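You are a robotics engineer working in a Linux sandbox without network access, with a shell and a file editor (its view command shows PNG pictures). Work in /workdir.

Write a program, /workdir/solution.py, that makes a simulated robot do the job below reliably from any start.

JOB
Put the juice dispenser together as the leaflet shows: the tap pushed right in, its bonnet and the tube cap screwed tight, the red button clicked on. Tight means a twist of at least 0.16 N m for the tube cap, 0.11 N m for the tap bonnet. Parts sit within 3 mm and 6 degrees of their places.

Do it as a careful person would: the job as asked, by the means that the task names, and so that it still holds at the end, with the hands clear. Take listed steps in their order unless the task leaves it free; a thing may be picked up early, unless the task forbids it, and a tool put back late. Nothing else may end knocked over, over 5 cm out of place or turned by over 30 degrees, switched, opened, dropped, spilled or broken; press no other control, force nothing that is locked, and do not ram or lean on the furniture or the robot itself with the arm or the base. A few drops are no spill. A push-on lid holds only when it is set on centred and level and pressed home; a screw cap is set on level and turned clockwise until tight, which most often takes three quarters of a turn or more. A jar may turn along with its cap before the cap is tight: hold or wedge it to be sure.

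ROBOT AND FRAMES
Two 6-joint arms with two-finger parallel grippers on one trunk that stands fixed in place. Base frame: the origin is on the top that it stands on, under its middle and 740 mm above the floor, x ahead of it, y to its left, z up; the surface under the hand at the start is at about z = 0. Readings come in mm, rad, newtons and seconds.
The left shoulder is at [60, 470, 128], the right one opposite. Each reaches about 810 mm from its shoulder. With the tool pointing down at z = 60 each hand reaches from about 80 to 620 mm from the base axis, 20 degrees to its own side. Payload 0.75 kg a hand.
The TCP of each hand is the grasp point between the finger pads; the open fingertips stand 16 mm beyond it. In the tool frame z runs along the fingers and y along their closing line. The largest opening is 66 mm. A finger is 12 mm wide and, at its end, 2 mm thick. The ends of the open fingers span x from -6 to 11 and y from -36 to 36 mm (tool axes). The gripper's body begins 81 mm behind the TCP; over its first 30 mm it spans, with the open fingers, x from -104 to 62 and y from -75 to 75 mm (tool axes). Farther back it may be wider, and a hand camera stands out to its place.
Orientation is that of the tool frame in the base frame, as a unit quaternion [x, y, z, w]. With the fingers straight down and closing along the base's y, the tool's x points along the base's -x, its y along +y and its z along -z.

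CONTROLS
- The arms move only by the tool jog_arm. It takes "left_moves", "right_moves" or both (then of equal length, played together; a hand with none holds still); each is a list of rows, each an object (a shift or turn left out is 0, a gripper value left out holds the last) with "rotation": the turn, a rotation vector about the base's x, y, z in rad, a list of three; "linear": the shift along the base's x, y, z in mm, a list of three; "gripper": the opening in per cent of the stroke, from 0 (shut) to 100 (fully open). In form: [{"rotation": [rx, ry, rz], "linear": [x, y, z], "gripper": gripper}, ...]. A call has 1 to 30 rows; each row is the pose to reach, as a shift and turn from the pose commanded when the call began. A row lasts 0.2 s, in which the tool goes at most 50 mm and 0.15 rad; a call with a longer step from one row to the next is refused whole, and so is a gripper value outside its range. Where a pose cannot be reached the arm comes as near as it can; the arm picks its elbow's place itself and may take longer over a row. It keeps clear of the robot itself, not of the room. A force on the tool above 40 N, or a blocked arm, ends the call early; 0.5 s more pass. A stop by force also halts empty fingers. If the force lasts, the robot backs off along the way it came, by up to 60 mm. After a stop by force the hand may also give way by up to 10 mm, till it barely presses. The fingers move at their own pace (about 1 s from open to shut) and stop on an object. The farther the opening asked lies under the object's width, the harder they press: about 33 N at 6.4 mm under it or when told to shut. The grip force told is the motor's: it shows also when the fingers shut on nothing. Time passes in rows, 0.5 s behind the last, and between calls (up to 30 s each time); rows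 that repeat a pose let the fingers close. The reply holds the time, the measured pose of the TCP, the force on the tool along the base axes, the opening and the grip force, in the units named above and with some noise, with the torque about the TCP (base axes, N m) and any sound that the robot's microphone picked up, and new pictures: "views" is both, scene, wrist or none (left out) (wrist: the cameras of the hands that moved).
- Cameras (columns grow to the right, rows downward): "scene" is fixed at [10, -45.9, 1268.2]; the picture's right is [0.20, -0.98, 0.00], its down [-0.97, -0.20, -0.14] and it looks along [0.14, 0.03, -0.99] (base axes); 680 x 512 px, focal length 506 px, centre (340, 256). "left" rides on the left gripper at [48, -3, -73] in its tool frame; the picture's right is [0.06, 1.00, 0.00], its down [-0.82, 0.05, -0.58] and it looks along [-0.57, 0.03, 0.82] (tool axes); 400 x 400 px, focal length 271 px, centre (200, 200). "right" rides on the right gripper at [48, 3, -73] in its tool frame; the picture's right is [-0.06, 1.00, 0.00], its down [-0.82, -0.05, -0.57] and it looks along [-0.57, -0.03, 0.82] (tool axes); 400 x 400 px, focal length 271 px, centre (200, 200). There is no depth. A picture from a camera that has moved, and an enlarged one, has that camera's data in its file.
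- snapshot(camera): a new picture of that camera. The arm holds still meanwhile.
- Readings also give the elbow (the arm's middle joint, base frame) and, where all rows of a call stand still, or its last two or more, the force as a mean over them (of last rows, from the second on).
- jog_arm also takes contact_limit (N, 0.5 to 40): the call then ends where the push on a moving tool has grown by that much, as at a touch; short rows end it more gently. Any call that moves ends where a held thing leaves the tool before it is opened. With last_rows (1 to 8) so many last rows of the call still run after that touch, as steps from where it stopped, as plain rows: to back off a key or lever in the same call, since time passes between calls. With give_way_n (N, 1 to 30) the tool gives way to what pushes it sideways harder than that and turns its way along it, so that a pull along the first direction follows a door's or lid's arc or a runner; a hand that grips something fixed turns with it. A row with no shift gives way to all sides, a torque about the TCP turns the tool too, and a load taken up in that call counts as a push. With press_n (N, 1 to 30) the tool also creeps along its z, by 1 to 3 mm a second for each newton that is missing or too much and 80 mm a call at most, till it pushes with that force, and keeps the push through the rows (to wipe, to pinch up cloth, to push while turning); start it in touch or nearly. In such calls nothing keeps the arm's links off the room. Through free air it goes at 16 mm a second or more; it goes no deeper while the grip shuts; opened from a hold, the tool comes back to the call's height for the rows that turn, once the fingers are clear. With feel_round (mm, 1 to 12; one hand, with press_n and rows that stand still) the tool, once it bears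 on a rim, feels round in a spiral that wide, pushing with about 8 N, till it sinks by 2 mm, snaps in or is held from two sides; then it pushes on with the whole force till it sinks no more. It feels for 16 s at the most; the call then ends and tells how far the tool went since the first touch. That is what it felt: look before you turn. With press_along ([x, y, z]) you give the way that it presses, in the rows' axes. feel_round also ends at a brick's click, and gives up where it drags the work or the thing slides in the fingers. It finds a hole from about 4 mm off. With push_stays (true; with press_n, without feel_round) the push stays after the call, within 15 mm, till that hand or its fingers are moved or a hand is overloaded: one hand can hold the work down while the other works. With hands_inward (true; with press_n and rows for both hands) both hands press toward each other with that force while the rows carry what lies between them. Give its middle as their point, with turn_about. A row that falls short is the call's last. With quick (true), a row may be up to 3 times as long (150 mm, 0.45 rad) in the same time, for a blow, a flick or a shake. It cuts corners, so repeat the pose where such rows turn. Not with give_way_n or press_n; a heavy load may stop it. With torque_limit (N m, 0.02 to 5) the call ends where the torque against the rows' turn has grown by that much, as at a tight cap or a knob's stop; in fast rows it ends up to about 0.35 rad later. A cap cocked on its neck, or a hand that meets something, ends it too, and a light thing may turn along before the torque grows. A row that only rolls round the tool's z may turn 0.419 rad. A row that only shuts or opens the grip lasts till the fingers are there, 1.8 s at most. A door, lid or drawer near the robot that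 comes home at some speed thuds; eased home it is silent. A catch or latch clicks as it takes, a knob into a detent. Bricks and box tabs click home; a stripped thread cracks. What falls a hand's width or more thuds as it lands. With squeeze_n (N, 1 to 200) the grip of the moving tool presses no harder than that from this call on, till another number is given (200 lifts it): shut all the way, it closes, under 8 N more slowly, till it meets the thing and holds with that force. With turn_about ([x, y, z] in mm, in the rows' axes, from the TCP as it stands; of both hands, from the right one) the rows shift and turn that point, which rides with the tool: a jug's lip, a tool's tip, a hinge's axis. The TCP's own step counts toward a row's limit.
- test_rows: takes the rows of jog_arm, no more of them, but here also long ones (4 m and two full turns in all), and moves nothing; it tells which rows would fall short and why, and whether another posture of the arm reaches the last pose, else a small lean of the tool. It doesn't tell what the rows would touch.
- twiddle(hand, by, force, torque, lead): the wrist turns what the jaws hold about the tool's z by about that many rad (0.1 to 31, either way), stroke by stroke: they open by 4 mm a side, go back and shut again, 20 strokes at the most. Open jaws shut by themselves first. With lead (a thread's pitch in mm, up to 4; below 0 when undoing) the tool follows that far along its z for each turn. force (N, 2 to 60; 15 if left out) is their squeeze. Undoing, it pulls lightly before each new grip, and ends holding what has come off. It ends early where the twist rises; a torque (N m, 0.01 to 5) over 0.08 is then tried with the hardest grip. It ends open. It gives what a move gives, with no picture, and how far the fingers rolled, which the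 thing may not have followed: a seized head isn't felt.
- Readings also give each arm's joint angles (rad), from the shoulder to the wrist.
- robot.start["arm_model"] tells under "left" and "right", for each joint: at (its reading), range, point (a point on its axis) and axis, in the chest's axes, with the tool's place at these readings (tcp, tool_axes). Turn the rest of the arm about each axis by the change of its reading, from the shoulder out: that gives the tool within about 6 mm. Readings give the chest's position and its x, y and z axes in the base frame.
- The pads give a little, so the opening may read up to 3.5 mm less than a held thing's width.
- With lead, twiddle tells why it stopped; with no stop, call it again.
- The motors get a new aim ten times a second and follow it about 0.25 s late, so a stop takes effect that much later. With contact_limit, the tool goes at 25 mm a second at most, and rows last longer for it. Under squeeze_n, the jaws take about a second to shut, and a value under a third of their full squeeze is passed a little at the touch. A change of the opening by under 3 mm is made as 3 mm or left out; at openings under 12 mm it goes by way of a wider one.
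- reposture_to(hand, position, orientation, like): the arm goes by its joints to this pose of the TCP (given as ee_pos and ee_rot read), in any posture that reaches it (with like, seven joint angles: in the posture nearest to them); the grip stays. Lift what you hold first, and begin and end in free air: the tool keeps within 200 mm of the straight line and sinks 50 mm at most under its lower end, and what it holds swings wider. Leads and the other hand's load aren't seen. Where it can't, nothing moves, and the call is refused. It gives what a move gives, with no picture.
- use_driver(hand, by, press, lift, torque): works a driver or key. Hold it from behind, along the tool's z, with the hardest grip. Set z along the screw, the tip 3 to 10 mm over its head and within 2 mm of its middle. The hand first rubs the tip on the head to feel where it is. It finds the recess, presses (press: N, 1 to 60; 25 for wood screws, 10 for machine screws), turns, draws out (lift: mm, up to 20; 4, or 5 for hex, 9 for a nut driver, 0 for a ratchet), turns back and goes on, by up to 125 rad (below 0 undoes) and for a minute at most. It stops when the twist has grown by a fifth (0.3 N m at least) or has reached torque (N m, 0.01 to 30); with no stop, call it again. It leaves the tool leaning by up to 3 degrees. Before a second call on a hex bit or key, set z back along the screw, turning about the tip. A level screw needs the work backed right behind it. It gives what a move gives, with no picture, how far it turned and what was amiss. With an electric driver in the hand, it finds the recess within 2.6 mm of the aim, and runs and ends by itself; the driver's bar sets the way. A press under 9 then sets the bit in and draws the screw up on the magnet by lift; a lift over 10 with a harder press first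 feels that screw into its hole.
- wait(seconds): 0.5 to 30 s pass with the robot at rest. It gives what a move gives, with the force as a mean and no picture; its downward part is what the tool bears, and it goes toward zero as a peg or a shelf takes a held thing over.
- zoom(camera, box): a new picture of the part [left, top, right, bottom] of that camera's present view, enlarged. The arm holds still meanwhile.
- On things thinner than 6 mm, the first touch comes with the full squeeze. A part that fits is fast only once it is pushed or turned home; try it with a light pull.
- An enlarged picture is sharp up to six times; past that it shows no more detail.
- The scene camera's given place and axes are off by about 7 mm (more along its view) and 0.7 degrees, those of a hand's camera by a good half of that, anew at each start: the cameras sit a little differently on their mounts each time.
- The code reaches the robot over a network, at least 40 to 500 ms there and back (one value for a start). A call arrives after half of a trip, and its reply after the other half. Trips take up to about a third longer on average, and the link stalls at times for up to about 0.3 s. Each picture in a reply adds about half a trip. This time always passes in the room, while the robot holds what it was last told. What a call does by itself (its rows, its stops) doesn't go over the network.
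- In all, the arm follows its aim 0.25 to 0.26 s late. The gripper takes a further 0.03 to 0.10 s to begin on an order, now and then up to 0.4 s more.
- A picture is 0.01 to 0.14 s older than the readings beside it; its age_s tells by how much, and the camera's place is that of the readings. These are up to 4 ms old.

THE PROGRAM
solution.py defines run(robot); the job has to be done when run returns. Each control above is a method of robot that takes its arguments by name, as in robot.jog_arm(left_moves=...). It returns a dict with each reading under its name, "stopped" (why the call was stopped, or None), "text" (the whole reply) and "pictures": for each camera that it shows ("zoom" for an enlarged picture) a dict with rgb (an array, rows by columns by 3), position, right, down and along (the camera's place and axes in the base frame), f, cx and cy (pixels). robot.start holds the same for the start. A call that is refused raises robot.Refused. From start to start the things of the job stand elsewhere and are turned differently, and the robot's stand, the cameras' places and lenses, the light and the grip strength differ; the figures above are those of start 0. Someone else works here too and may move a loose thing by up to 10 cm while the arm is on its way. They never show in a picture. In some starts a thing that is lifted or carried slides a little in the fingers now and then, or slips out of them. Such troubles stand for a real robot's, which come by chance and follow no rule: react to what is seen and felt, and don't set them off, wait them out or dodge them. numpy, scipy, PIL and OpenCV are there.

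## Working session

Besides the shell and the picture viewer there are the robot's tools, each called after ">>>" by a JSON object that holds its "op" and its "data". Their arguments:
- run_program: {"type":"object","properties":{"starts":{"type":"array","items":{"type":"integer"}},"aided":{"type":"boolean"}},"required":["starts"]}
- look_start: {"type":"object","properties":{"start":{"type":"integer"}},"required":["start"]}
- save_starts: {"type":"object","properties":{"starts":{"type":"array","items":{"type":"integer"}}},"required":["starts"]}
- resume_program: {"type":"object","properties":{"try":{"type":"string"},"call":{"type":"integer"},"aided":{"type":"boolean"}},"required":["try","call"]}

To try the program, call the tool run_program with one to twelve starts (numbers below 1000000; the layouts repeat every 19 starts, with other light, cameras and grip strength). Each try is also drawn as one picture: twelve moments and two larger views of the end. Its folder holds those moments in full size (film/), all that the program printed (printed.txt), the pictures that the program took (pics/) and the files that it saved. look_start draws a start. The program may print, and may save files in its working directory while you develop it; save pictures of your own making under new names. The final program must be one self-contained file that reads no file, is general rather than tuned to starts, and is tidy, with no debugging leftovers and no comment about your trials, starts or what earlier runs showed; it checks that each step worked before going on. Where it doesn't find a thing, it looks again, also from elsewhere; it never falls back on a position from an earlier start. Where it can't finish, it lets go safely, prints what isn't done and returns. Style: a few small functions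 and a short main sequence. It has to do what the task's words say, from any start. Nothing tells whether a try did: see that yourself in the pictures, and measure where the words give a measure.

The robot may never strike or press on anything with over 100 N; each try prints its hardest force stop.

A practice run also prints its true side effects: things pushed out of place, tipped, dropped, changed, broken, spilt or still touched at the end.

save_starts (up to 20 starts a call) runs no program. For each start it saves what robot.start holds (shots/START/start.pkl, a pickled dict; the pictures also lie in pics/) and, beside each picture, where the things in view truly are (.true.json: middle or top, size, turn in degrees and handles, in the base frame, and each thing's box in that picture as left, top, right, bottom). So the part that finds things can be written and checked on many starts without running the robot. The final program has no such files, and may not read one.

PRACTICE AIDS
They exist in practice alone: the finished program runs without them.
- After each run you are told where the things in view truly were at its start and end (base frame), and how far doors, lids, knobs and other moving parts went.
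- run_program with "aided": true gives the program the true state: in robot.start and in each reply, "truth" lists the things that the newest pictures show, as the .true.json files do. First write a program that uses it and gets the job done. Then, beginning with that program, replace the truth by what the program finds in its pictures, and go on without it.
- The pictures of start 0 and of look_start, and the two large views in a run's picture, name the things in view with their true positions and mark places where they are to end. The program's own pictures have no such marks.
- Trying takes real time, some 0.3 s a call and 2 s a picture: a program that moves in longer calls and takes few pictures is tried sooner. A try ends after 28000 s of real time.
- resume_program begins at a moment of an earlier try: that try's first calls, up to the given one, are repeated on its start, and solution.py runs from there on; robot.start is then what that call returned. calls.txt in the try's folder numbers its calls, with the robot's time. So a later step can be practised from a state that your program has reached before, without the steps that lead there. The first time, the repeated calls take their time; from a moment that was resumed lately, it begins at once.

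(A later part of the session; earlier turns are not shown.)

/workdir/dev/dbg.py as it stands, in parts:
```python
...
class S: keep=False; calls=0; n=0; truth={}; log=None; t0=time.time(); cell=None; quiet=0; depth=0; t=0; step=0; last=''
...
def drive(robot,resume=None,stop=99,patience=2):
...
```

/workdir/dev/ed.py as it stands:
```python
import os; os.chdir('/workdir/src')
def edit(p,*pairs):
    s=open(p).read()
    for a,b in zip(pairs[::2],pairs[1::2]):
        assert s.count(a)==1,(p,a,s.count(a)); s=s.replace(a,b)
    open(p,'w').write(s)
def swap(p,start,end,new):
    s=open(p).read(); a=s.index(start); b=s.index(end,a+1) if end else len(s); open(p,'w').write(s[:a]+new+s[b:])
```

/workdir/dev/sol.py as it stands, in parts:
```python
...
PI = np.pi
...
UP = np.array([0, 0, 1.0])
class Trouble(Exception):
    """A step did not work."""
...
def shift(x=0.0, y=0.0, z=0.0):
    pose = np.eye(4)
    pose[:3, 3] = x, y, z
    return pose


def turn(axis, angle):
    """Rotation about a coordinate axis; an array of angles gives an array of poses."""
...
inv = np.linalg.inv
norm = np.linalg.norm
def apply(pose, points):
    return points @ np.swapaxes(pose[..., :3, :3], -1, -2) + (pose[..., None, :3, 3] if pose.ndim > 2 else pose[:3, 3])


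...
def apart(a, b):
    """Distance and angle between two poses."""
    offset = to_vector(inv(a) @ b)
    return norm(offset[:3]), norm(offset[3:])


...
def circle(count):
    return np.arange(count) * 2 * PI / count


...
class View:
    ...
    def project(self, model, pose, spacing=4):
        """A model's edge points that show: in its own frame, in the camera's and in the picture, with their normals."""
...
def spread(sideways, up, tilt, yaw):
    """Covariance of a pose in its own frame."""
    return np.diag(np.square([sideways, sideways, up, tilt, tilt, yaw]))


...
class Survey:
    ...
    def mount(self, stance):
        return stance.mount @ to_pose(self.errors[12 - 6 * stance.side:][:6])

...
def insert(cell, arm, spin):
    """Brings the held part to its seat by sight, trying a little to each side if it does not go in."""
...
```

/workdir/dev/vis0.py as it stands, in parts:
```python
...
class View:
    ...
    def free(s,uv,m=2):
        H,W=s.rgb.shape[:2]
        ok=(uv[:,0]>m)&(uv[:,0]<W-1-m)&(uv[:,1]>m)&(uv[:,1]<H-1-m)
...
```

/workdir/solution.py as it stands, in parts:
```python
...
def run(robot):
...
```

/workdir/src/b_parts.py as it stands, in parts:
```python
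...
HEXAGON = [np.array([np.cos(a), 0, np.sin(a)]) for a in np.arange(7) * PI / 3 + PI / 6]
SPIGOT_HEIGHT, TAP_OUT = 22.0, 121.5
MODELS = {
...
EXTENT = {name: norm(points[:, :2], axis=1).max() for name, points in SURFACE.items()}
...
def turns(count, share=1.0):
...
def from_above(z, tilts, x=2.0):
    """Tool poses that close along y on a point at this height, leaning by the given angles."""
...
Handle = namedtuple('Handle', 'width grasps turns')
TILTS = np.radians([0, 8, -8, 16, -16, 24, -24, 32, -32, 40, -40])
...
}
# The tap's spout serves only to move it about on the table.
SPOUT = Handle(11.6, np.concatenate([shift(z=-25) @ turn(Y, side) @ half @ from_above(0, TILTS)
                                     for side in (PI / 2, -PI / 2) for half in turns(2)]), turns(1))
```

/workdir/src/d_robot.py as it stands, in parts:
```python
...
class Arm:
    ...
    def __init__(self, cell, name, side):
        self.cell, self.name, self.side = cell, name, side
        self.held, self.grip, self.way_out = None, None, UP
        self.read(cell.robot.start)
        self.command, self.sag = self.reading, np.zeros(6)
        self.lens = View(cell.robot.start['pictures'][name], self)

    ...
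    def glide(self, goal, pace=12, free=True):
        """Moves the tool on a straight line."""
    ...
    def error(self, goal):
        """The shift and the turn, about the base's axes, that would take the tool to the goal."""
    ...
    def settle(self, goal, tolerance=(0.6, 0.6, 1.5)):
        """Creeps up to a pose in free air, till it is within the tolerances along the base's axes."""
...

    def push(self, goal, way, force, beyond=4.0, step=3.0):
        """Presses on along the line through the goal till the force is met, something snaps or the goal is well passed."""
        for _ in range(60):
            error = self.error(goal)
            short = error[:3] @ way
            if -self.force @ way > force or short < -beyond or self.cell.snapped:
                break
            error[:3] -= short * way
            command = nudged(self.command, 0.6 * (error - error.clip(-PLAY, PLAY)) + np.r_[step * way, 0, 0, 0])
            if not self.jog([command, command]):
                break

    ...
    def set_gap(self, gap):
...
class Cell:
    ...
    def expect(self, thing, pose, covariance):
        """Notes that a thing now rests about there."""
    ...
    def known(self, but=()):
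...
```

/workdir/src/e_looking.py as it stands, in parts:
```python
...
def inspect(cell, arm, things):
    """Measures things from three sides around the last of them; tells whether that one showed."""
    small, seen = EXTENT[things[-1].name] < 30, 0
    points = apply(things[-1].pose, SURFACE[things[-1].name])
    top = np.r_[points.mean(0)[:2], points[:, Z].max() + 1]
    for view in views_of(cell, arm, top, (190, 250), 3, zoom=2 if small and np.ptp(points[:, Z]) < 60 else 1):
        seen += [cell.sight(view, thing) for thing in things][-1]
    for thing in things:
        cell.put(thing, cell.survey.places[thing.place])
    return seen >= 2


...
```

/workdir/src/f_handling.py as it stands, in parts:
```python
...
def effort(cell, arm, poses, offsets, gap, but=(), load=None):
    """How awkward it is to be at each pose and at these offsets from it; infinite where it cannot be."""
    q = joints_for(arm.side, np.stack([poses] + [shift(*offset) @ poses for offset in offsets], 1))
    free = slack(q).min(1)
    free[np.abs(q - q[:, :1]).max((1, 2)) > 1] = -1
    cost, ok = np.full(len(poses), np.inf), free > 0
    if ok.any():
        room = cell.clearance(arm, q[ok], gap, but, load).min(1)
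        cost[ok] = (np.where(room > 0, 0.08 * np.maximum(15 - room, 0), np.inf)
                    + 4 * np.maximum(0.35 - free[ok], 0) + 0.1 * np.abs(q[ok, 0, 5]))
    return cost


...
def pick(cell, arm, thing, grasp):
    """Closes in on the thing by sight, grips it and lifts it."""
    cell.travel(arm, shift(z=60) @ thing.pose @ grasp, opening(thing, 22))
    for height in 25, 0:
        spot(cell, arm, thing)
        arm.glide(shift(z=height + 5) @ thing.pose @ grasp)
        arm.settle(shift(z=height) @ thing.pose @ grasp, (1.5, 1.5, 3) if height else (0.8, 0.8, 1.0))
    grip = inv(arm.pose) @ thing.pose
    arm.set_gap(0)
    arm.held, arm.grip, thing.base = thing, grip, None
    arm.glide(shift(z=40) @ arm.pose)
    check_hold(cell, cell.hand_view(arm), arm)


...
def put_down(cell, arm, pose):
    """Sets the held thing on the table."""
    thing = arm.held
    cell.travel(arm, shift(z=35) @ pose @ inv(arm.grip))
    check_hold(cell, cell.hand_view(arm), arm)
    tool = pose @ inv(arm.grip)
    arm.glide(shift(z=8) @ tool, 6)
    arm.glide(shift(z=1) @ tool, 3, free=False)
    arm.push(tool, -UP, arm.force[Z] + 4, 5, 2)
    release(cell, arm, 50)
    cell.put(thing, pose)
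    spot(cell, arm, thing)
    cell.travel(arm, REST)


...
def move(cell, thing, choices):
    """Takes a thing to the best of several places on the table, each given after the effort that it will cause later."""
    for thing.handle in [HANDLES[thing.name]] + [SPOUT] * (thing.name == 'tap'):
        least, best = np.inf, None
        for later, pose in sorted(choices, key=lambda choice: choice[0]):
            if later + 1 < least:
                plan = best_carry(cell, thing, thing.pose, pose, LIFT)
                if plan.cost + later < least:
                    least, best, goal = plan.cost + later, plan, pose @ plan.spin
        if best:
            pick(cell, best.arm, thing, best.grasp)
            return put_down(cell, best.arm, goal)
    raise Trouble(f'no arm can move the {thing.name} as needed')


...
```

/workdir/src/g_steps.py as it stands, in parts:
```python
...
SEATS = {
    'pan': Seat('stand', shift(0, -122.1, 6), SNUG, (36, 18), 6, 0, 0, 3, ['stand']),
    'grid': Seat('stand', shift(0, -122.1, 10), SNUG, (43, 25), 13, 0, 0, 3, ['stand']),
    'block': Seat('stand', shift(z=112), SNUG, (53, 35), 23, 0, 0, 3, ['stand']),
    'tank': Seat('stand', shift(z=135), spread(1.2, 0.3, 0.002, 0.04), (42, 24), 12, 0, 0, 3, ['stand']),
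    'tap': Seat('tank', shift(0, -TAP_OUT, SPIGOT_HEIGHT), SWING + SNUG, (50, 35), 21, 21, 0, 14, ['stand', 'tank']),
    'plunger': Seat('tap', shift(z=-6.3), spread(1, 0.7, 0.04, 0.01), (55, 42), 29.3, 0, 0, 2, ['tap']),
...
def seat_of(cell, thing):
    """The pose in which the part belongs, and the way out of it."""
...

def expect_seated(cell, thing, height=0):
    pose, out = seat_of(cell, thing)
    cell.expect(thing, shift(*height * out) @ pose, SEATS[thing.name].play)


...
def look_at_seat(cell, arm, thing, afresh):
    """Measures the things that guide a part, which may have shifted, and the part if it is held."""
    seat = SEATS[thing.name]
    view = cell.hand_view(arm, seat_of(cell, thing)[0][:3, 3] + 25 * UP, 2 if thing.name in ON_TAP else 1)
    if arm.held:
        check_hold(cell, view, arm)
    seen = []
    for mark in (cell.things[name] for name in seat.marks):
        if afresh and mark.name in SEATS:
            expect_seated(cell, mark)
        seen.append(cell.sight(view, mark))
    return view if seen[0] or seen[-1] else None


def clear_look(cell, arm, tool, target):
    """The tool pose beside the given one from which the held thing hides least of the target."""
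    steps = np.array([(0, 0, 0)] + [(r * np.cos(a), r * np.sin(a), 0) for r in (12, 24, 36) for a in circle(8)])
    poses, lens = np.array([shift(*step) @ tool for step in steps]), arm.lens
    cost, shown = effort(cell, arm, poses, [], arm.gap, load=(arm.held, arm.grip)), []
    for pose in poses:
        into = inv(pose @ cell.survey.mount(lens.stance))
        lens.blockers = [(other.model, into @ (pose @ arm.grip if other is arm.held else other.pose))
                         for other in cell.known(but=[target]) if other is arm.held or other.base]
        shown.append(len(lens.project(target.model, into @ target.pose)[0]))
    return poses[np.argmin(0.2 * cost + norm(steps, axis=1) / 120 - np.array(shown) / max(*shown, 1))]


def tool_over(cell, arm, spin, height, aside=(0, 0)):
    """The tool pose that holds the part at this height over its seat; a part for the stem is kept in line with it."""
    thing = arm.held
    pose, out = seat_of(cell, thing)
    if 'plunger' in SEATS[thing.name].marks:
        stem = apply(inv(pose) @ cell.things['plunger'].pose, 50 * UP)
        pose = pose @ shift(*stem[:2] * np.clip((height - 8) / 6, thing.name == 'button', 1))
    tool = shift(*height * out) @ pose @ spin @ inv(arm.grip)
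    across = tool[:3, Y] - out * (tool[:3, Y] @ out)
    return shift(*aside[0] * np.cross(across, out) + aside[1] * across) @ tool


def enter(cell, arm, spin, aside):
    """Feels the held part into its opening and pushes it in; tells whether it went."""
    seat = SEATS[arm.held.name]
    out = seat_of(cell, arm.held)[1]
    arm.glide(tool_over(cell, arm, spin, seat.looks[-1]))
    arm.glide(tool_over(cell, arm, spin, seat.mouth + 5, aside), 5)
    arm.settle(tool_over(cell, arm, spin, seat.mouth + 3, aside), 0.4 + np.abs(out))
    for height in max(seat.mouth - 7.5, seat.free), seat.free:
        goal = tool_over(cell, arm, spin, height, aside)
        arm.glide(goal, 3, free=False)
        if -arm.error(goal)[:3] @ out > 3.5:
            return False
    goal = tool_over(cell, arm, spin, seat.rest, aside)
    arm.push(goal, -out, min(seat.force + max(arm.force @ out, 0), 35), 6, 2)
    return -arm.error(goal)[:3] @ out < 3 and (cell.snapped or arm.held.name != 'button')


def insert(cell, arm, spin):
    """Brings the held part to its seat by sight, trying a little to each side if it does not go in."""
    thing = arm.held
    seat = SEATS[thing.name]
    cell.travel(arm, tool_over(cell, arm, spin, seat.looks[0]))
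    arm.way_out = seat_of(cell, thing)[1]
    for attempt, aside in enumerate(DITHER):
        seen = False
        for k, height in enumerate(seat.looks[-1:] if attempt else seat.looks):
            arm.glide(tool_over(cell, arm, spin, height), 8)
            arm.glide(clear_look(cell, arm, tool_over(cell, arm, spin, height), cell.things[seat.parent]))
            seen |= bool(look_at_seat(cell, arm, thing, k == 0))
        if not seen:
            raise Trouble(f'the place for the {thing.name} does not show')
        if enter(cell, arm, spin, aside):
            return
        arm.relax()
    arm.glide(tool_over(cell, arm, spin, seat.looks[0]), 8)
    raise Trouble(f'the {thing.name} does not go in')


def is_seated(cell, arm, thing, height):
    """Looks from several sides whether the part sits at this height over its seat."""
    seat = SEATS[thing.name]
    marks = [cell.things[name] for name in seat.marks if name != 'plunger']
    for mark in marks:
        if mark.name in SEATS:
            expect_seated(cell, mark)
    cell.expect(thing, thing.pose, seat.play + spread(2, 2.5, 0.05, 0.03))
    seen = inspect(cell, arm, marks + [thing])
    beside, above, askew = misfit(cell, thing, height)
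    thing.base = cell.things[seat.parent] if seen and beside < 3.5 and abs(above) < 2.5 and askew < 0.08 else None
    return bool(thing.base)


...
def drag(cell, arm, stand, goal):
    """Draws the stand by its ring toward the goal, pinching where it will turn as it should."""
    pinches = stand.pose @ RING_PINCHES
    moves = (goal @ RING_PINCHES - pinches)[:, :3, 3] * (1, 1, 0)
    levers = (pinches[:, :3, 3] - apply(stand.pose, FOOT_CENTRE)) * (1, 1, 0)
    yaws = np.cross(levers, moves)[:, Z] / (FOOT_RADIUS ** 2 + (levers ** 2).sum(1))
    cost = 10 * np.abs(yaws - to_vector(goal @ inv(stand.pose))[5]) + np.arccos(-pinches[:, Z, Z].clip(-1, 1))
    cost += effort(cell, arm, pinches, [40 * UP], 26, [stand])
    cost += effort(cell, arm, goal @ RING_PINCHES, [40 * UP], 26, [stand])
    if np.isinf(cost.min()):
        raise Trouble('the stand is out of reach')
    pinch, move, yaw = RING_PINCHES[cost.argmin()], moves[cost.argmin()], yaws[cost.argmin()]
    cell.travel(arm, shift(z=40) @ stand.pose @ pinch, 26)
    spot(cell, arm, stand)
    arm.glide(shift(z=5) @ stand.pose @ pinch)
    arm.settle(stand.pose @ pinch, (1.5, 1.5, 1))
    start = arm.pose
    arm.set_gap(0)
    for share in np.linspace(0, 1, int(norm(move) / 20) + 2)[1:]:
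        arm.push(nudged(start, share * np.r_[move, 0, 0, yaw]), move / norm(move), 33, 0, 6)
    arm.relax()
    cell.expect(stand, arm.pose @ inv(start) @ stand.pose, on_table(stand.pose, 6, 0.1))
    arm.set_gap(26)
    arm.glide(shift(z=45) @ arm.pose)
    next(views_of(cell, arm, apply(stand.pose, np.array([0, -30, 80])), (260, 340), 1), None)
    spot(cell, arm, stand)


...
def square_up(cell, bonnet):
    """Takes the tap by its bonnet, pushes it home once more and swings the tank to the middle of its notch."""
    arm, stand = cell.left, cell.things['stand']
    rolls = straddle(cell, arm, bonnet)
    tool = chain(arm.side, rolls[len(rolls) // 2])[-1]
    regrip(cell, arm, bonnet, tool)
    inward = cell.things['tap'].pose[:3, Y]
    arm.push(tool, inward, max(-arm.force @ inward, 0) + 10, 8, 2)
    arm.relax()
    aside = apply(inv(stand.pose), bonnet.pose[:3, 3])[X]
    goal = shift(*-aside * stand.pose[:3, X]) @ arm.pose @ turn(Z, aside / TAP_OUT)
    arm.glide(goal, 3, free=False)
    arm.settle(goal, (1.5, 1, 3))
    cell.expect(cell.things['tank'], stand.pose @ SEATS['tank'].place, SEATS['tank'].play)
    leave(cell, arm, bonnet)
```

View /workdir/pics/a.png

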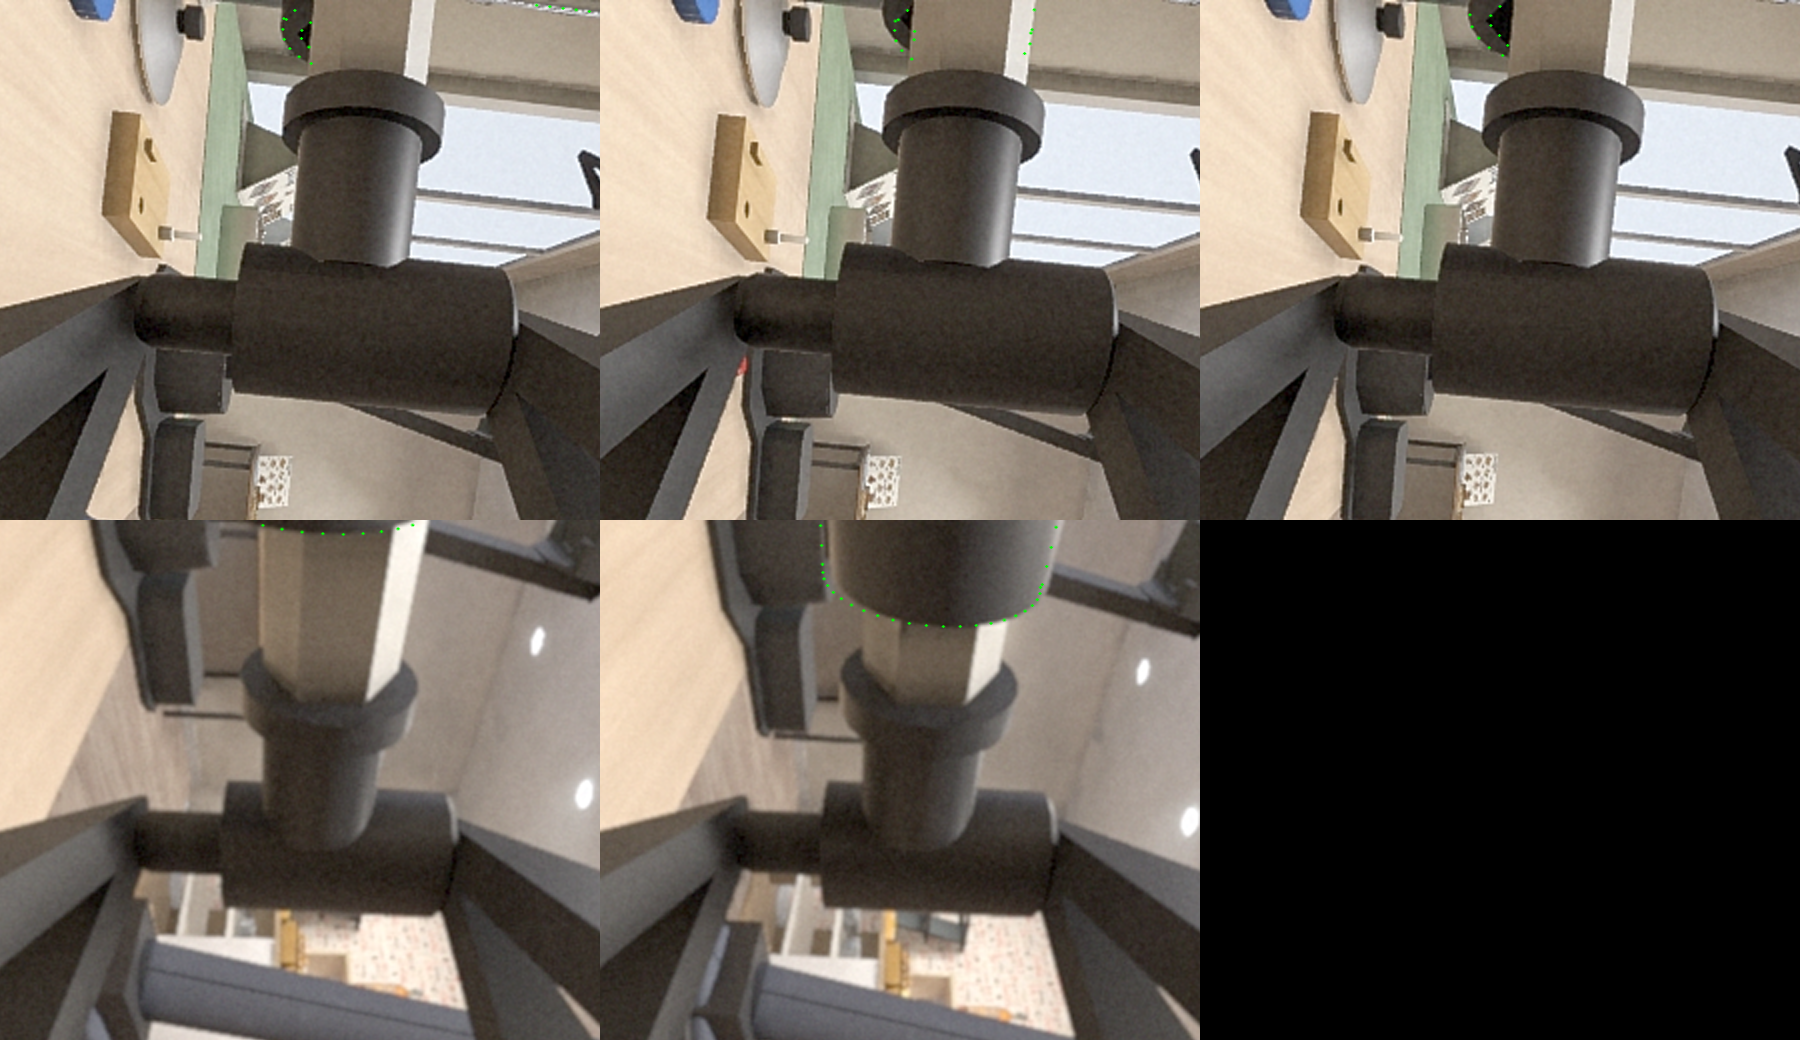

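```bash
cd /workdir/dev; cat m1.txt m2.txt | cut -c1-330; python3 - <<'E'
from ed import *
edit('b_parts.py',"SPIGOT_HEIGHT, TAP_OUT = 22.0, 121.5","SPIGOT_HEIGHT, TAP_OUT = 20.5, 121.5",
"""# The tap's spout serves only to move it about on the table.
SPOUT = Handle(11.6, np.concatenate([shift(z=-25) @ turn(Y, side) @ half @ from_above(0, TILTS)
                                     for side in (PI / 2, -PI / 2) for half in turns(2)]), turns(1))""",
"""# The tap's spout and shank serve only to move it about on the table.
TAP_ENDS = [Handle(width, np.concatenate([place @ turn(Y, side) @ turn(Z, across) @ half @ from_above(0, TILTS)
                                          for side in (PI / 2, -PI / 2) for half in turns(2)]), turns(1))
            for width, place, across in ((11.6, shift(z=-25), 0), (18, shift(y=46), PI / 2))]""")
edit('f_handling.py',"[SPOUT] * (thing.name == 'tap')","TAP_ENDS * (thing.name == 'tap')",
"""                    + 4 * np.maximum(0.35 - free[ok], 0) + 0.1 * np.abs(q[ok, 0, 5]))
    return cost""","""                    + 4 * np.maximum(0.35 - free[ok], 0) + 0.1 * np.abs(q[ok, 0, 5]))
    return cost + sum(3 * (norm(q[:, 0] - posture, axis=1) < 0.5) for posture in arm.balked)""",
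"""    grip = inv(arm.pose) @ thing.pose
    arm.set_gap(0)""","""    if apart(arm.pose, thing.pose @ grasp)[0] > 4:
        arm.balked.append(arm.joints)
        raise Trouble(f'the {arm.name} hand does not get down to the {thing.name}')
    grip = inv(arm.pose) @ thing.pose
    arm.set_gap(0)""",
"arm.push(tool, -UP, arm.force[Z] + 4, 5, 2)","arm.push(tool, -UP, arm.force[Z] + 4, 5)")
edit('d_robot.py',"self.held, self.grip, self.way_out = None, None, UP","self.held, self.grip, self.way_out, self.balked = None, None, UP, []",
"def push(self, goal, way, force, beyond=4.0, step=3.0):","def push(self, goal, way, force, beyond):",
"""            short = error[:3] @ way
            if -self.force @ way > force or short < -beyond or self.cell.snapped:
                break
            error[:3] -= short * way
""","""            short, missing = error[:3] @ way, force + self.force @ way
            if missing < 0 or short < -beyond or self.cell.snapped:
                break
            error[:3], step = error[:3] - short * way, np.clip(0.35 * missing, 2, 6)
""")
edit('g_steps.py',"move / norm(move), 33, 0, 6)","move / norm(move), 33, 0)",
"max(-arm.force @ inward, 0) + 10, 8, 2)","max(-arm.force @ inward, 0) + 10, 8)",
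"SNUG, (36, 18), 6, 0, 0, 3,","SNUG, (36, 18), 6, 1, 0, 0,",
"SNUG, (43, 25), 13, 0, 0, 3,","SNUG, (43, 25), 13, 2, 0, 0,",
"(50, 35), 21, 21, 0, 14,","(50, 35), 21, 10, 0, 14,",
"""def expect_seated(cell, thing, height=0):
    pose, out = seat_of(cell, thing)
    cell.expect(thing, shift(*height * out) @ pose, SEATS[thing.name].play)
""","""def expect_seated(cell, thing, doubt=0):
    cell.expect(thing, seat_of(cell, thing)[0], SEATS[thing.name].play + spread(doubt, doubt, 0, 0))
""",
"""        if afresh and mark.name in SEATS:
            expect_seated(cell, mark)""","""        if afresh and mark.name in SEATS:
            expect_seated(cell, mark, 1)""")
swap('g_steps.py','def clear_look','def tool_over','''def clear_look(cell, arm, tool):
    """The tool pose beside the given one from which the camera sees most of what is around the held part's seat."""
    (seat, out), target, lens = seat_of(cell, arm.held), cell.things[SEATS[arm.held.name].parent], arm.lens
    ways = np.outer(np.cos(circle(8)), seat[:3, X]) + np.outer(np.sin(circle(8)), np.cross(out, seat[:3, X]))
    steps = np.concatenate([0 * ways[:1]] + [r * ways for r in (12, 24, 36, 52)])
    poses = np.array([shift(*step) @ tool for step in steps])
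    cost, shown = effort(cell, arm, poses, [], arm.gap, load=arm.load), []
    for pose in poses:
        into = inv(pose @ cell.survey.mount(lens.stance))
        lens.blockers = [(other.model, into @ (pose @ arm.grip if other is arm.held else other.pose))
                         for other in cell.known(but=[target]) if other is arm.held or other.base]
        points = apply(target.pose, lens.project(target.model, into @ target.pose)[0])
        shown.append(np.sum(1 / (1 + (norm(points - seat[:3, 3], axis=1) / 50) ** 4)))
    return poses[np.argmin(0.2 * cost + norm(steps, axis=1) / 150 - np.array(shown) / max(*shown, 1))]


''')
swap('g_steps.py','def enter','def insert','''def enter(cell, arm, spin, aside):
    """Feels the held part into its opening, and pushes it home or centres it there; tells whether it went."""
    seat = SEATS[arm.held.name]
    out = seat_of(cell, arm.held)[1]
    arm.glide(tool_over(cell, arm, spin, seat.looks[-1]))
    arm.glide(tool_over(cell, arm, spin, seat.mouth + 5, aside), 5)
    arm.settle(tool_over(cell, arm, spin, seat.mouth + 3, aside), 0.4 + np.abs(out))
    for height in max(seat.mouth - 7.5, seat.free), seat.free:
        goal = tool_over(cell, arm, spin, height, aside)
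        arm.glide(goal, 3, free=False)
        arm.push(goal, -out, 6, -3)
        if -arm.error(goal)[:3] @ out > 3.5:
            return False
    goal = tool_over(cell, arm, spin, seat.rest, aside)
    if seat.force:
        arm.push(goal, -out, min(seat.force + max(arm.force @ out, 0), 35), 6)
    else:
        arm.settle(tool_over(cell, arm, spin, 1), (0.7, 0.7, 1))
    return -arm.error(goal)[:3] @ out < 3 and (cell.snapped or arm.held.name != 'button')


''')
edit('g_steps.py',"arm.glide(clear_look(cell, arm, tool_over(cell, arm, spin, height), cell.things[seat.parent]))","arm.glide(clear_look(cell, arm, tool_over(cell, arm, spin, height)))",
"cell.expect(thing, thing.pose, seat.play + spread(2, 2.5, 0.05, 0.03))","cell.expect(thing, thing.pose, seat.play + spread(2, 2.5, 0.025, 0.02))",
"""    thing.base = cell.things[seat.parent] if seen and beside < 3.5 and abs(above) < 2.5 and askew < 0.08 else None
""","""    seated = seen and beside < (2.7 if thing.name == 'grid' else 4.5) and abs(above) < 2.5 and askew < 0.1
    thing.base = cell.things[seat.parent] if seated else None
""","    return bool(thing.base)","    return seated")
edit('e_looking.py',"small, seen = EXTENT[things[-1].name] < 30, 0","small, seen = EXTENT[things[-1].name] < 60, 0")
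E
python3 build.py; timeout 300 python3 t16.py 1
```

```text
1 14s pan:r lean 32 q6 94 sl 0.50 | grid:r lean 32 q6 -84 sl 0.60 | block:l lean 24 q6 153 sl 0.27 | d d d | tank:l lean 16 q6 142 sl 0.45 | !!!! push the tap in: no arm can move the tap as needed (line ['fit', 'fetch', 'move'])
3 23s pan:l lean 32 q6 118 sl 0.54 | grid:l lean 32 q6 119 sl 0.55 | block:l lean 32 q6 145 sl 0.41 | d d | tank:l lean 0 q6 -14 sl 0.35 | tap:r lean 0 q6 121 sl 0.58 | plunger:r lean 32 q6 138 sl 0.41 | bonnet:r lean 32 q6 124 sl 0.51 | rolls -80..-160 | button:r lean 24 q6 143 sl 0.36 | tube:r lean 40 q6 0 sl 0.71 | cap:r lean
6 32s pan:l lean 32 q6 143 sl 0.26 | grid:l lean 32 q6 144 sl 0.32 | block:l lean 24 q6 147 sl 0.38 | d d d | tank:l lean 8 q6 -146 sl 0.35 | tap:r lean 0 ->(80,-100) tap:l lean 24 q6 71 sl 0.34 | plunger:r lean 16 q6 141 sl 0.46 | bonnet:r lean 16 q6 -141 sl 0.47 | rolls 131..42 | button:r lean 24 q6 136 sl 0.57 | tube:r lean 4
7 20s pan:l lean 32 q6 116 sl 0.58 | grid:l lean 32 q6 117 sl 0.59 | block:l lean 0 q6 -23 sl 0.35 | d d | tank:l lean 16 q6 135 sl 0.51 | tap:r lean 0 q6 124 sl 0.66 | plunger:r lean 32 q6 146 sl 0.38 | bonnet:r lean 32 q6 131 sl 0.50 | rolls -77..-160 | button:r lean 32 q6 135 sl 0.47 | tube:l lean 40 q6 102 sl 0.68 | cap:r le
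11 33s pan:l lean 32 q6 110 sl 0.37 | grid:l lean 32 q6 113 sl 0.43 | block:l lean 24 q6 129 sl 0.58 | d d | tank:l lean 8 q6 -16 sl 0.50 | tap:r lean 16 ->(80,-160) tap:l lean 24 q6 74 sl 0.30 | plunger:r lean 16 q6 146 sl 0.40 | bonnet:r lean 16 q6 -147 sl 0.38 | rolls 126..40 | button:r lean 16 q6 145 sl 0.41 | tube:r lean 40
16 32s pan:l lean 32 q6 119 sl 0.25 | grid:l lean 32 q6 121 sl 0.32 | block:l lean 24 q6 -47 sl 0.89 | d d | tank:l lean 8 q6 -20 sl 0.51 | tap:r lean 0 ->(80,-140) tap:l lean 24 q6 76 sl 0.24 | plunger:r lean 16 q6 -145 sl 0.41 | bonnet:r lean 16 q6 -144 sl 0.43 | rolls 123..34 | button:r lean 24 q6 -140 sl 0.49 | tube:r lean 4
17 24s pan:l lean 32 q6 -71 sl 0.56 | grid:r lean 32 q6 122 sl 0.42 | tap:l lean 0 ->(260,220) cap:r lean 0 ->(340,-100) d d d d d block:l lean 8 q6 -32 sl 0.47 | | tank:l lean 8 q6 137 sl 0.46 | tap:l lean 0 q6 105 sl 0.30 | plunger:r lean 16 q6 -148 sl 0.36 | bonnet:r lean 16 q6 -147 sl 0.37 | rolls 114..25 | button:r lean 24 
1 35s pan:r lean 32 q6 95 sl 0.51 | grid:r lean 32 q6 -81 sl 0.58 | block:l lean 24 q6 153 sl 0.27 | d d d | tank:l lean 16 q6 141 sl 0.48 | tap:r lean 16 ->(120,-100) tap:l lean 8 q6 105 sl 0.31 | plunger:r lean 16 q6 -153 sl 0.27 | bonnet:r lean 16 q6 -150 sl 0.32 | rolls 120..31 | button:r lean 24 q6 -147 sl 0.37 | tube:r lean 40 q6 155 sl 0.24 | cap:r lean 32 q6 -138 sl 0.52 | rolls 160..-160 | rolls 120..31 | lid:r lean 40 q6 -144 sl 0.41 |
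```

```bash
cd /workdir; cat > dev/full.py <<'E'
import sys; sys.path.insert(0,'/workdir/dev')
from dbg import *
def run(robot):
    S.keep=True; drive(robot,patience=4)
E
cp dev/full.py solution.py; df -h /workdir | tail -1
```

```text
/dev/vda        252G  2.8G   79G   4% /
```

>>> {"op": "run_program", "data": {"starts": [57,58,60,73], "aided": true}}

```text
start 57: the program ran to its end; ended at 680 s after 282 calls; force stops 0; side effects: none; picture: runs/070_start57/film.png
truly, at the start (base frame, mm): dispenser stand middle [343.0, -10.0, 74.0], turned 88.0 degrees; drip pan middle [176.0, 210.0, 8.0], turned 147.0 degrees; drip grid middle [243.0, 354.0, 11.0], turned 5.0 degrees; cooling block middle [270.0, 510.0, 11.0], turned -48.0 degrees; juice tank middle [421.0, 207.0, 60.0], turned -122.0 degrees; tap body middle [290.0, -359.0, 12.0], turned 2.0 degrees; ice tube middle [451.0, -146.0, 60.0], turned 159.0 degrees; tank lid middle [442.0, -293.0, 24.0], turned -85.0 degrees; tap bonnet middle [121.0, 9.0, 8.0], turned -121.0 degrees; tap button middle [350.0, -421.0, 8.0], turned 14.0 degrees; tube cap middle [308.0, -145.0, 8.0], turned -84.0 degrees; tap holder middle [194.0, -242.0, 14.0], turned -72.0 degrees
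truly, at the end (base frame, mm): dispenser stand middle [343.0, -10.0, 74.0], turned 88.0 degrees; drip pan middle [422.0, -15.0, 17.0], turned 87.0 degrees; drip grid middle [243.0, 354.0, 11.0], turned 5.0 degrees; juice tank middle [421.0, 207.0, 60.0], turned -122.0 degrees; tap body middle [290.0, -359.0, 12.0], turned 2.0 degrees; ice tube middle [451.0, -146.0, 60.0], turned 159.0 degrees; tank lid middle [442.0, -293.0, 24.0], turned -85.0 degrees; tap bonnet middle [121.0, 9.0, 8.0], turned -121.0 degrees; tap button middle [350.0, -421.0, 8.0], turned 14.0 degrees; tube cap middle [308.0, -145.0, 8.0], turned -84.0 degrees; tap holder middle [194.0, -242.0, 14.0], turned -72.0 degrees; leaflet middle [629.0, -338.0, 133.0], turned -91.0 degrees
pan: the pan does not sit in its place
pan: no arm can move the pan as needed
pan: no arm can move the pan as needed
pan: no arm can move the pan as needed
pan: the pan does not sit in its place
Stopped: too much goes wrong with the pan. Not done: fit the drip pan, fit the drip grid, fit the cooling block, bring the stand within reach, fit the tank, push the tap in, fit the plunger, set the bonnet on, screw the bonnet tight, click the button on, fit the ice tube, set the cap on, screw the cap tight, square the tank up, put the lid on

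start 58: the program ran to its end; ended at 2027 s after 1172 calls; force stops 0; side effects: none; picture: runs/070_start58/film.png
truly, at the start (base frame, mm): dispenser stand middle [365.0, -35.0, 74.0], turned -77.0 degrees; drip pan middle [178.0, -92.0, 8.0], turned -72.0 degrees; drip grid middle [167.0, 119.0, 11.0], turned 57.0 degrees; cooling block middle [127.0, 285.0, 11.0], turned 170.0 degrees; juice tank middle [380.0, 291.0, 60.0], turned 95.0 degrees; tap body middle [178.0, -371.0, 12.0], turned 89.0 degrees; valve plunger middle [249.0, -340.0, 35.0], turned -90.0 degrees; ice tube middle [410.0, -193.0, 60.0], turned -65.0 degrees; tank lid middle [418.0, -359.0, 24.0], turned 101.0 degrees; tap bonnet middle [278.0, -176.0, 8.0], turned -70.0 degrees; tap button middle [98.0, -336.0, 8.0], turned -157.0 degrees; tube cap middle [340.0, -190.0, 8.0], turned -90.0 degrees; tap holder middle [270.0, -305.0, 14.0], turned -90.0 degrees; leaflet middle [624.0, -321.0, 133.0], turned -90.0 degrees
truly, at the end (base frame, mm): dispenser stand middle [211.0, 55.0, 74.0], turned -92.0 degrees; drip pan middle [132.0, 58.0, 14.0], turned -92.0 degrees; drip grid middle [131.0, 59.0, 21.0], turned 88.0 degrees; cooling block middle [256.0, 52.0, 123.0], turned -92.0 degrees; juice tank middle [243.0, 55.0, 195.0], turned -97.0 degrees; tap body middle [155.0, 65.0, 150.0], turned -97.0 degrees; ice tube middle [254.0, 53.0, 199.0], turned 180.0 degrees; tank lid middle [418.0, -359.0, 24.0], turned 101.0 degrees; tap bonnet middle [132.0, 68.0, 174.0], turned 33.0 degrees; tap button middle [132.0, 68.0, 196.0], turned -14.0 degrees; tube cap middle [254.0, 53.0, 255.0], turned -171.0 degrees
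grid: the grid is not where it was
bonnet: the bonnet does not show
bonnet: the bonnet does not show
bonnet: the bonnet does not show
bonnet: the bonnet does not show
bonnet: x
Stopped: too much goes wrong with the bonnet. Not done: square the tank up, put the lid on

start 60: the program ran to its end; ended at 1188 s after 568 calls; force stops 0; side effects: none; picture: runs/070_start60/film.png
truly, at the start (base frame, mm): dispenser stand middle [339.0, 8.0, 74.0], turned 96.0 degrees; drip pan middle [345.0, 457.0, 8.0], turned 34.0 degrees; drip grid middle [269.0, 258.0, 11.0], turned 147.0 degrees; cooling block middle [218.0, 457.0, 11.0], turned 135.0 degrees; juice tank middle [517.0, 222.0, 60.0], turned 47.0 degrees; tap body middle [86.0, -99.0, 12.0], turned -109.0 degrees; valve plunger middle [247.0, -249.0, 35.0], turned -85.0 degrees; ice tube middle [440.0, -158.0, 60.0], turned -175.0 degrees; tank lid middle [396.0, -374.0, 24.0], turned -4.0 degrees; tap bonnet middle [170.0, -170.0, 8.0], turned -52.0 degrees; tap button middle [154.0, -333.0, 8.0], turned 81.0 degrees; tube cap middle [387.0, -258.0, 8.0], turned -176.0 degrees; tap holder middle [265.0, -213.0, 14.0], turned -85.0 degrees; leaflet middle [629.0, -250.0, 133.0], turned -90.0 degrees
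truly, at the end (base frame, mm): dispenser stand middle [234.0, 52.0, 74.0], turned 87.0 degrees; drip pan middle [313.0, 46.0, 14.0], turned 87.0 degrees; drip grid middle [315.0, 45.0, 21.0], turned -93.0 degrees; cooling block middle [191.0, 53.0, 123.0], turned -93.0 degrees; juice tank middle [201.0, 55.0, 195.0], turned 91.0 degrees; tap body middle [296.0, 57.0, 150.0], turned 92.0 degrees; valve plunger middle [247.0, -249.0, 35.0], turned -85.0 degrees; ice tube middle [440.0, -158.0, 60.0], turned -175.0 degrees; tank lid middle [396.0, -374.0, 24.0], turned -4.0 degrees; tap bonnet middle [170.0, -170.0, 8.0], turned -52.0 degrees; tap button middle [154.0, -333.0, 8.0], turned 81.0 degrees; tube cap middle [387.0, -258.0, 8.0], turned -176.0 degrees
tap: the tap does not sit in its place
tap: the tap is not where it was
tap: the tap is not where it was
tap: the tap is not where it was
tap: the tap is nowhere to be seen
Stopped: too much goes wrong with the tap. Not done: push the tap in, fit the plunger, set the bonnet on, screw the bonnet tight, click the button on, fit the ice tube, set the cap on, screw the cap tight, square the tank up, put the lid on

start 73: the program ran to its end; ended at 666 s after 347 calls; force stops 0; side effects: none; picture: runs/070_start73/film.png
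truly, at the start (base frame, mm): dispenser stand middle [215.0, -19.0, 74.0], turned -103.0 degrees; drip pan middle [481.0, 12.0, 8.0], turned -77.0 degrees; drip grid middle [195.0, 153.0, 11.0], turned 150.0 degrees; cooling block middle [174.0, 347.0, 11.0], turned -171.0 degrees; juice tank middle [376.0, 314.0, 60.0], turned -27.0 degrees; tap body middle [366.0, -488.0, 12.0], turned 29.0 degrees; valve plunger middle [135.0, -342.0, 35.0], turned -112.0 degrees; ice tube middle [467.0, -104.0, 60.0], turned -118.0 degrees; tank lid middle [360.0, -320.0, 24.0], turned -101.0 degrees; tap bonnet middle [168.0, -184.0, 8.0], turned 80.0 degrees; tap button middle [185.0, -425.0, 8.0], turned -87.0 degrees; tube cap middle [336.0, -194.0, 8.0], turned -1.0 degrees; tap holder middle [167.0, -317.0, 14.0], turned -112.0 degrees; leaflet middle [564.0, -388.0, 133.0], turned -90.0 degrees
truly, at the end (base frame, mm): dispenser stand middle [206.0, 59.0, 74.0], turned -89.0 degrees; drip pan middle [127.0, 57.0, 14.0], turned -90.0 degrees; drip grid middle [128.0, 57.0, 21.0], turned 91.0 degrees; cooling block middle [174.0, 347.0, 11.0], turned -171.0 degrees; juice tank middle [376.0, 314.0, 60.0], turned -27.0 degrees; tap body middle [366.0, -488.0, 12.0], turned 29.0 degrees; valve plunger middle [135.0, -342.0, 35.0], turned -112.0 degrees; ice tube middle [467.0, -104.0, 60.0], turned -118.0 degrees; tank lid middle [360.0, -320.0, 24.0], turned -101.0 degrees; tap bonnet middle [168.0, -184.0, 8.0], turned 80.0 degrees; tap button middle [185.0, -425.0, 8.0], turned -87.0 degrees; tube cap middle [336.0, -194.0, 8.0], turned -1.0 degrees
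block: the left hand does not get down to the block
block: the left hand does not get down to the block
block: the left hand does not get down to the block
block: the left hand does not get down to the block
block: the left hand does not get down to the block
Stopped: too much goes wrong with the block. Not done: fit the cooling block, bring the stand within reach, fit the tank, push the tap in, fit the plunger, set the bonnet on, screw the bonnet tight, click the button on, fit the ice tube, set the cap on, screw the cap tight, square the tank up, put the lid on
```

```bash
cd /workdir/dev; ./lg 070_start57 "STEP 0" "recover" all | sed -n '/> insert/,$p' | cut -c1-160 | head -70; ./lg 070_start73 "STEP 2" "recover" all | cut -c1-260 | tail -22
```

```text
> insert left #70 t189
 . #71 t197 jog_ l 30 [417.9 26.1 41.2] F [6. -5. -2.] M [0.14, 0.04, -0.1] gap 54.9 
 . #72 t198 jog_ l 1 [417.8 26.2 40.7] F [7. -6. -1.] M [0.16, 0.05, -0.1] gap 54.9 
 . #73 t200 jog_ l 4 [420.3 22.1 57.2] F [5. -5. -3.] M [0.01, 0.0, 0.01] gap 54.9 
 . #74 t201 jog_ l 4 [436.4 1.2 71.8] F [-7. 6. -1.] M [-0.1, -0.09, 0.09] gap 54.9 
 . #75 snapshot left
 fit 15 held ok l pan score 0.68 n 311 sur 0.6 moved [0.2 0.1 -0.2 -0. -0.3 -0.4] vs truth [-1.6 2.9 -0.4 -0.7 0.1 -0.5]
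 [0.62, 0.68, 0.67, 0.65, 0.43, 0.44]
 fit 16 rest ok l stand score 0.68 n 95 sur 0.5 moved [-0.3 -0.3 0.2 -0. -0. 0. ] vs truth [0.4 3.3 0.1 0.2 -0. -1.1]
 . #76 t204 jog_ l 6 [418.1 22.2 41.1] F [8. -7. -2.] M [0.08, 0.13, -0.12] gap 54.9 
 . #77 t206 jog_ l 5 [443.9 -6.6 53.2] F [-6. 6. 0.] M [-0.17, -0.03, 0.04] gap 54.9 
 . #78 snapshot left
 fit 17 held ok l pan score 0.66 n 309 sur 0.2 moved [0. 0. -0. -0. -0. -0.] vs truth [-1.5 4. -0.9 -0.5 0.3 -0.8]
 [0.66, 0.68, 0.68, 0.66, 0.63, 0.38]
 fit 18 rest ok l stand score 0.64 n 80 sur 0.7 moved [0.3 -0.2 -0.5 0.1 -0. 0. ] vs truth [0.7 3.4 -0.3 0.3 -0. -1.1]
-> enter left #78 t206
 . #79 t209 jog_ l 5 [416.8 22. 39.5] F [7. -6. -2.] M [0.14, 0.11, -0.13] gap 54.9 
 . #80 t210 jog_ l 2 [417.1 21.7 39.8] F [4. -3. -4.] M [0.06, 0.14, -0.06] gap 54.9 
 . #81 t211 jog_ l 1 [417.1 21.7 39.8] F [2. -1. -3.] M [0.07, 0.19, -0.04] gap 54.9 
 . #82 t212 jog_ l 1 [419.5 21. 40.2] F [2. -2. -2.] M [0.03, 0.18, -0.04] gap 54.9 
 . #83 t213 jog_ l 1 [419.9 21. 40.4] F [4. -3. -2.] M [0.12, 0.11, -0.14] gap 54.9 
 . #84 t214 jog_ l 1 [420.5 20.3 41. ] F [5. -4. -1.] M [0.11, 0.05, -0.04] gap 54.9 
 . #85 t215 jog_ l 1 [420.6 20.4 40.9] F [3. -1. -1.] M [-0.02, 0.03, 0.04] gap 54.9 
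 . #86 t215 jog_ l 1 [420.7 21.4 40.2] F [2. -1. -0.] M [-0.07, -0.06, 0.1] gap 54.9 
 . #87 t216 jog_ l 1 [419.6 22.4 38.7] F [1. -1. -1.] M [-0.04, -0.09, 0.05] gap 54.9 
 . #88 t217 jog_ l 1 [419.1 22.7 38.5] F [2. -0. 1.] M [0.1, 0.1, -0.08] gap 54.9 
 . #89 t218 jog_ l 1 [419.3 22.6 38.6] F [1. -1. 1.] M [0.13, 0.06, -0.13] gap 54.9 
 . #90 t219 jog_ l 1 [418.9 22.3 38.6] F [-2. 2. 0.] M [0.02, -0.08, 0.06] gap 54.9 
 . #91 t220 jog_ l 1 [417.8 21.9 37.5] F [-4. 4. 1.] M [-0.02, -0.04, 0.01] gap 54.9 
 . #92 t220 jog_ l 1 [418.2 21.3 37.2] F [-6. 5. 0.] M [-0.08, -0.09, 0.06] gap 54.9 
 . #93 t222 jog_ l 4 [420.7 20.6 35.1] F [-1. 2. 2.] M [0.12, 0.07, -0.11] gap 54.9 
 . #94 t223 jog_ l 2 [421.2 19.8 34.9] F [-0. -1. 2.] M [0.14, 0.02, -0.07] gap 54.9 
 . #95 t224 jog_ l 2 [421.4 19.1 34.7] F [3. -2. 8.] M [0.25, -0.09, -0.05] gap 54.9 
-< enter False
 . #96 t226 jog_ l 4 [422.1 18.5 35.6] F [-1. 1. -3.] M [0.02, -0.07, 0.02] gap 54.9 
 . #97 t227 jog_ l 3 [421.5 18.7 51.1] F [2. -3. -5.] M [-0.06, -0.09, 0.09] gap 54.9 
 . #98 t228 jog_ l 4 [444.3 -3.4 49.6] F [-6. 6. -0.] M [-0.07, -0.01, 0.09] gap 54.9 
 . #99 snapshot left
 fit 19 held ok l pan score 0.66 n 310 sur 0.7 moved [0. 0. -0.1 0. -0.1 -0. ] vs truth [-1.2 3.9 -0.6 -0. -0. -0.8]
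 [0.66, 0.69, 0.69, 0.67, 0.42, 0.36]
 fit 20 rest ok l stand score 0.58 n 87 sur 0.7 moved [-0.3 -0.2 -0. 0.1 0. -0.1] vs truth [0.3 3.4 -0. 0.3 0. -1.1]
-> enter left #99 t228
 . #100 t231 jog_ l 4 [417.9 21.8 39.5] F [8. -6. -3.] M [0.15, 0.05, -0.1] gap 54.9 
 . #101 t232 jog_ l 2 [417.9 19.7 39.8] F [6. -5. -2.] M [0.12, 0.06, -0.11] gap 54.9 
 . #102 t233 jog_ l 1 [418.2 19.5 40. ] F [4. -4. -2.] M [0.13, 0.08, -0.1] gap 54.9 
 . #103 t234 jog_ l 1 [418.6 19.5 40.3] F [5. -6. -2.] M [0.15, 0.07, -0.09] gap 54.9 
 . #104 t235 jog_ l 1 [419.1 19.6 40.2] F [2. -2. -2.] M [-0.04, 0.03, 0.05] gap 54.9 
 . #105 t235 jog_ l 1 [419.1 19.6 40.2] F [2. -2. -0.] M [0.03, 0.09, -0.07] gap 54.9 
 . #106 t236 jog_ l 1 [419.6 19.5 39.8] F [5. -5. -1.] M [0.14, 0.08, -0.1] gap 54.9 
 . #107 t237 jog_ l 1 [420.1 20.6 39. ] F [1. -0. -2.] M [-0.05, 0.04, 0.0] gap 54.9 
 . #108 t238 jog_ l 1 [419.6 20.8 38.9] F [-1. 0. -1.] M [0.02, -0.18, 0.05] gap 54.9 
 . #109 t239 jog_ l 1 [419.6 20.7 38.9] F [-1. 1. -0.] M [0.11, -0.05, -0.06] gap 54.9 
 . #110 t240 jog_ l 1 [419. 20.2 39.1] F [2. -1. -0.] M [0.12, 0.1, -0.13] gap 54.9 
 . #111 t241 jog_ l 5 [419.7 18.6 35.3] F [1. -0. 2.] M [0.13, 0.11, -0.08] gap 54.9 
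 . #112 t242 jog_ l 2 [419.4 18.6 34.4] F [1. 0. 3.] M [0.07, 0.09, -0.11] gap 54.9 
 . #113 t243 jog_ l 2 [419.4 18.6 34.1] F [-2. 3. 3.] M [-0.11, 0.06, -0.07] gap 54.9 
 . #114 t244 jog_ l 2 [419.2 19.1 31.6] F [-4. 3. 3.] M [-0.26, -0.03, 0.07] gap 54.9 
 . #115 t246 jog_ l 2 [420.7 16.8 37.1] F [-6. 4. -0.] M [-0.08, -0.06, 0.07] gap 54.9 
 . #116 t247 jog_ l 2 [420.9 16.8 36.8] F [2. -2. 1.] M [0.13, 0.08, -0.09] gap 54.9 
 . #117 t248 jog_ l 2 [419.2 18.3 33. ] F [2. -2. 1.] M [0.11, 0.1, -0.1] gap 54.9 
 . #118 t249 jog_ l 2 [418.8 18.6 31.5] F [2. -2. 2.] M [0.02, 0.13, -0.11] gap 54.9 
 . #119 t250 jog_ l 1 [418.3 18.9 31.3] F [-2. 1. 2.] M [-0.22, -0.05, 0.06] gap 54.9 
 . #120 t250 jog_ l 1 [418.3 19.5 30.8] F [-2. 2. 1.] M [-0.26, -0.01, 0.15] gap 54.9 
 . #121 t251 jog_ l 1 [418.5 22.9 29.8] F [-4. 3. 1.] M [-0.09, -0.08, 0.11] gap 54.9 
 . #122 t252 jog_ l 1 [418.7 22.7 29.3] F [-5. 4. 1.] M [-0.09, -0.13, 0.12] gap 54.9 
 . #123 t253 jog_ l 1 [418.8 22.6 29.4] F [-5. 4. 1.] M [-0.01, -0.05, 0.03] gap 54.9 
 . #124 t254 jog_ l 1 [420.1 20.5 30.1] F [-2. 2. 1.] M [0.02, 0.13, -0.07] gap 54.9 
 . #125 t255 jog_ l 1 [420. 20.3 30.3] F [-2. 1. 2.] M [0.1, -0.02, -0.05] gap 54.9 
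-< enter True
> release left #125 t255
=== STEP 2 fit the cooling block #163 t345
> fetch block #163 t345
-> pick left block #163 t345
 . #164 t352 jog_ l 30 g66 [193.3 347.3 105.1] F [4. -1. 1.] M [0.12, 0.11, 0.01] gap 65.7 
 . #165 t353 jog_ l 3 g66 [170. 354.4 85.1] F [4. -2. 1.] M [0.11, 0.13, -0.05] gap 65.7 
 !! #165 STOP: None | left hand out of reach, approached as far as the arm can: row 2 (row 2: the arm would meet the robot's body; short by 3.0 mm and 0.017 rad)
 . #166 snapshot left
 fit 38 rest ok l block score 0.91 n 90 sur 0.4 moved [1.3 0.4 -0.2 0. -0.1 -0.1] vs truth [-4.2 4.4 -0.2 0.1 0.1 180. ]
 . #167 t354 jog_ l 4 [170.1 353.4 83.8] F [1. 0. 2.] M [0.12, 0.11, -0.01] gap 65.7 
 !! #167 STOP: None | left hand out of reach, approached as far as the arm can: row 1 (row 1: the arm would meet the robot's body; short by 11.0 mm and 0.017 rad)
 . #168 t355 jog_ l 1 [177.4 346.8 63. ] F [1. -0. 2.] M [0.14, 0.16, -0.04] gap 65.7 
 . #169 t356 jog_ l 1 [178.8 344.5 54.5] F [1. -1. 4.] M [0.14, 0.16, -0.08] gap 65.7 
 . #170 t357 jog_ l 1 [180.3 343.8 51.6] F [1. -1. 3.] M [0.14, 0.15, -0.08] gap 65.7 
 . #171 snapshot left
 fit 39 rest ok l block score 0.80 n 150 sur 0.5 moved [0.2 -0.1 0.3 0.1 0.1 -0.1] vs truth [-4.4 4.5 0. 0. 0.2 179.9]
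 . #172 t358 jog_ l 3 [179.8 344.3 50.5] F [1. 0. 3.] M [0.15, 0.16, -0.08] gap 65.7 
 !! #172 STOP: None | left hand out of reach, approached as far as the arm can: row 1 (row 1: the arm would meet the robot's body; short by 11.0 mm and 0.017 rad)
 . #173 t359 jog_ l 1 [179.8 344.1 47.6] F [0. -1. 3.] M [0.15, 0.11, -0.07] gap 65.7 
 !! #173 STOP: None | left hand out of reach, approached as far as the arm can: row 1 (row 1: the arm would meet the robot's body; short by 13.0 mm and 0.0 rad)
XXXX pick raised: the left hand does not get down to the block ['pick']
```

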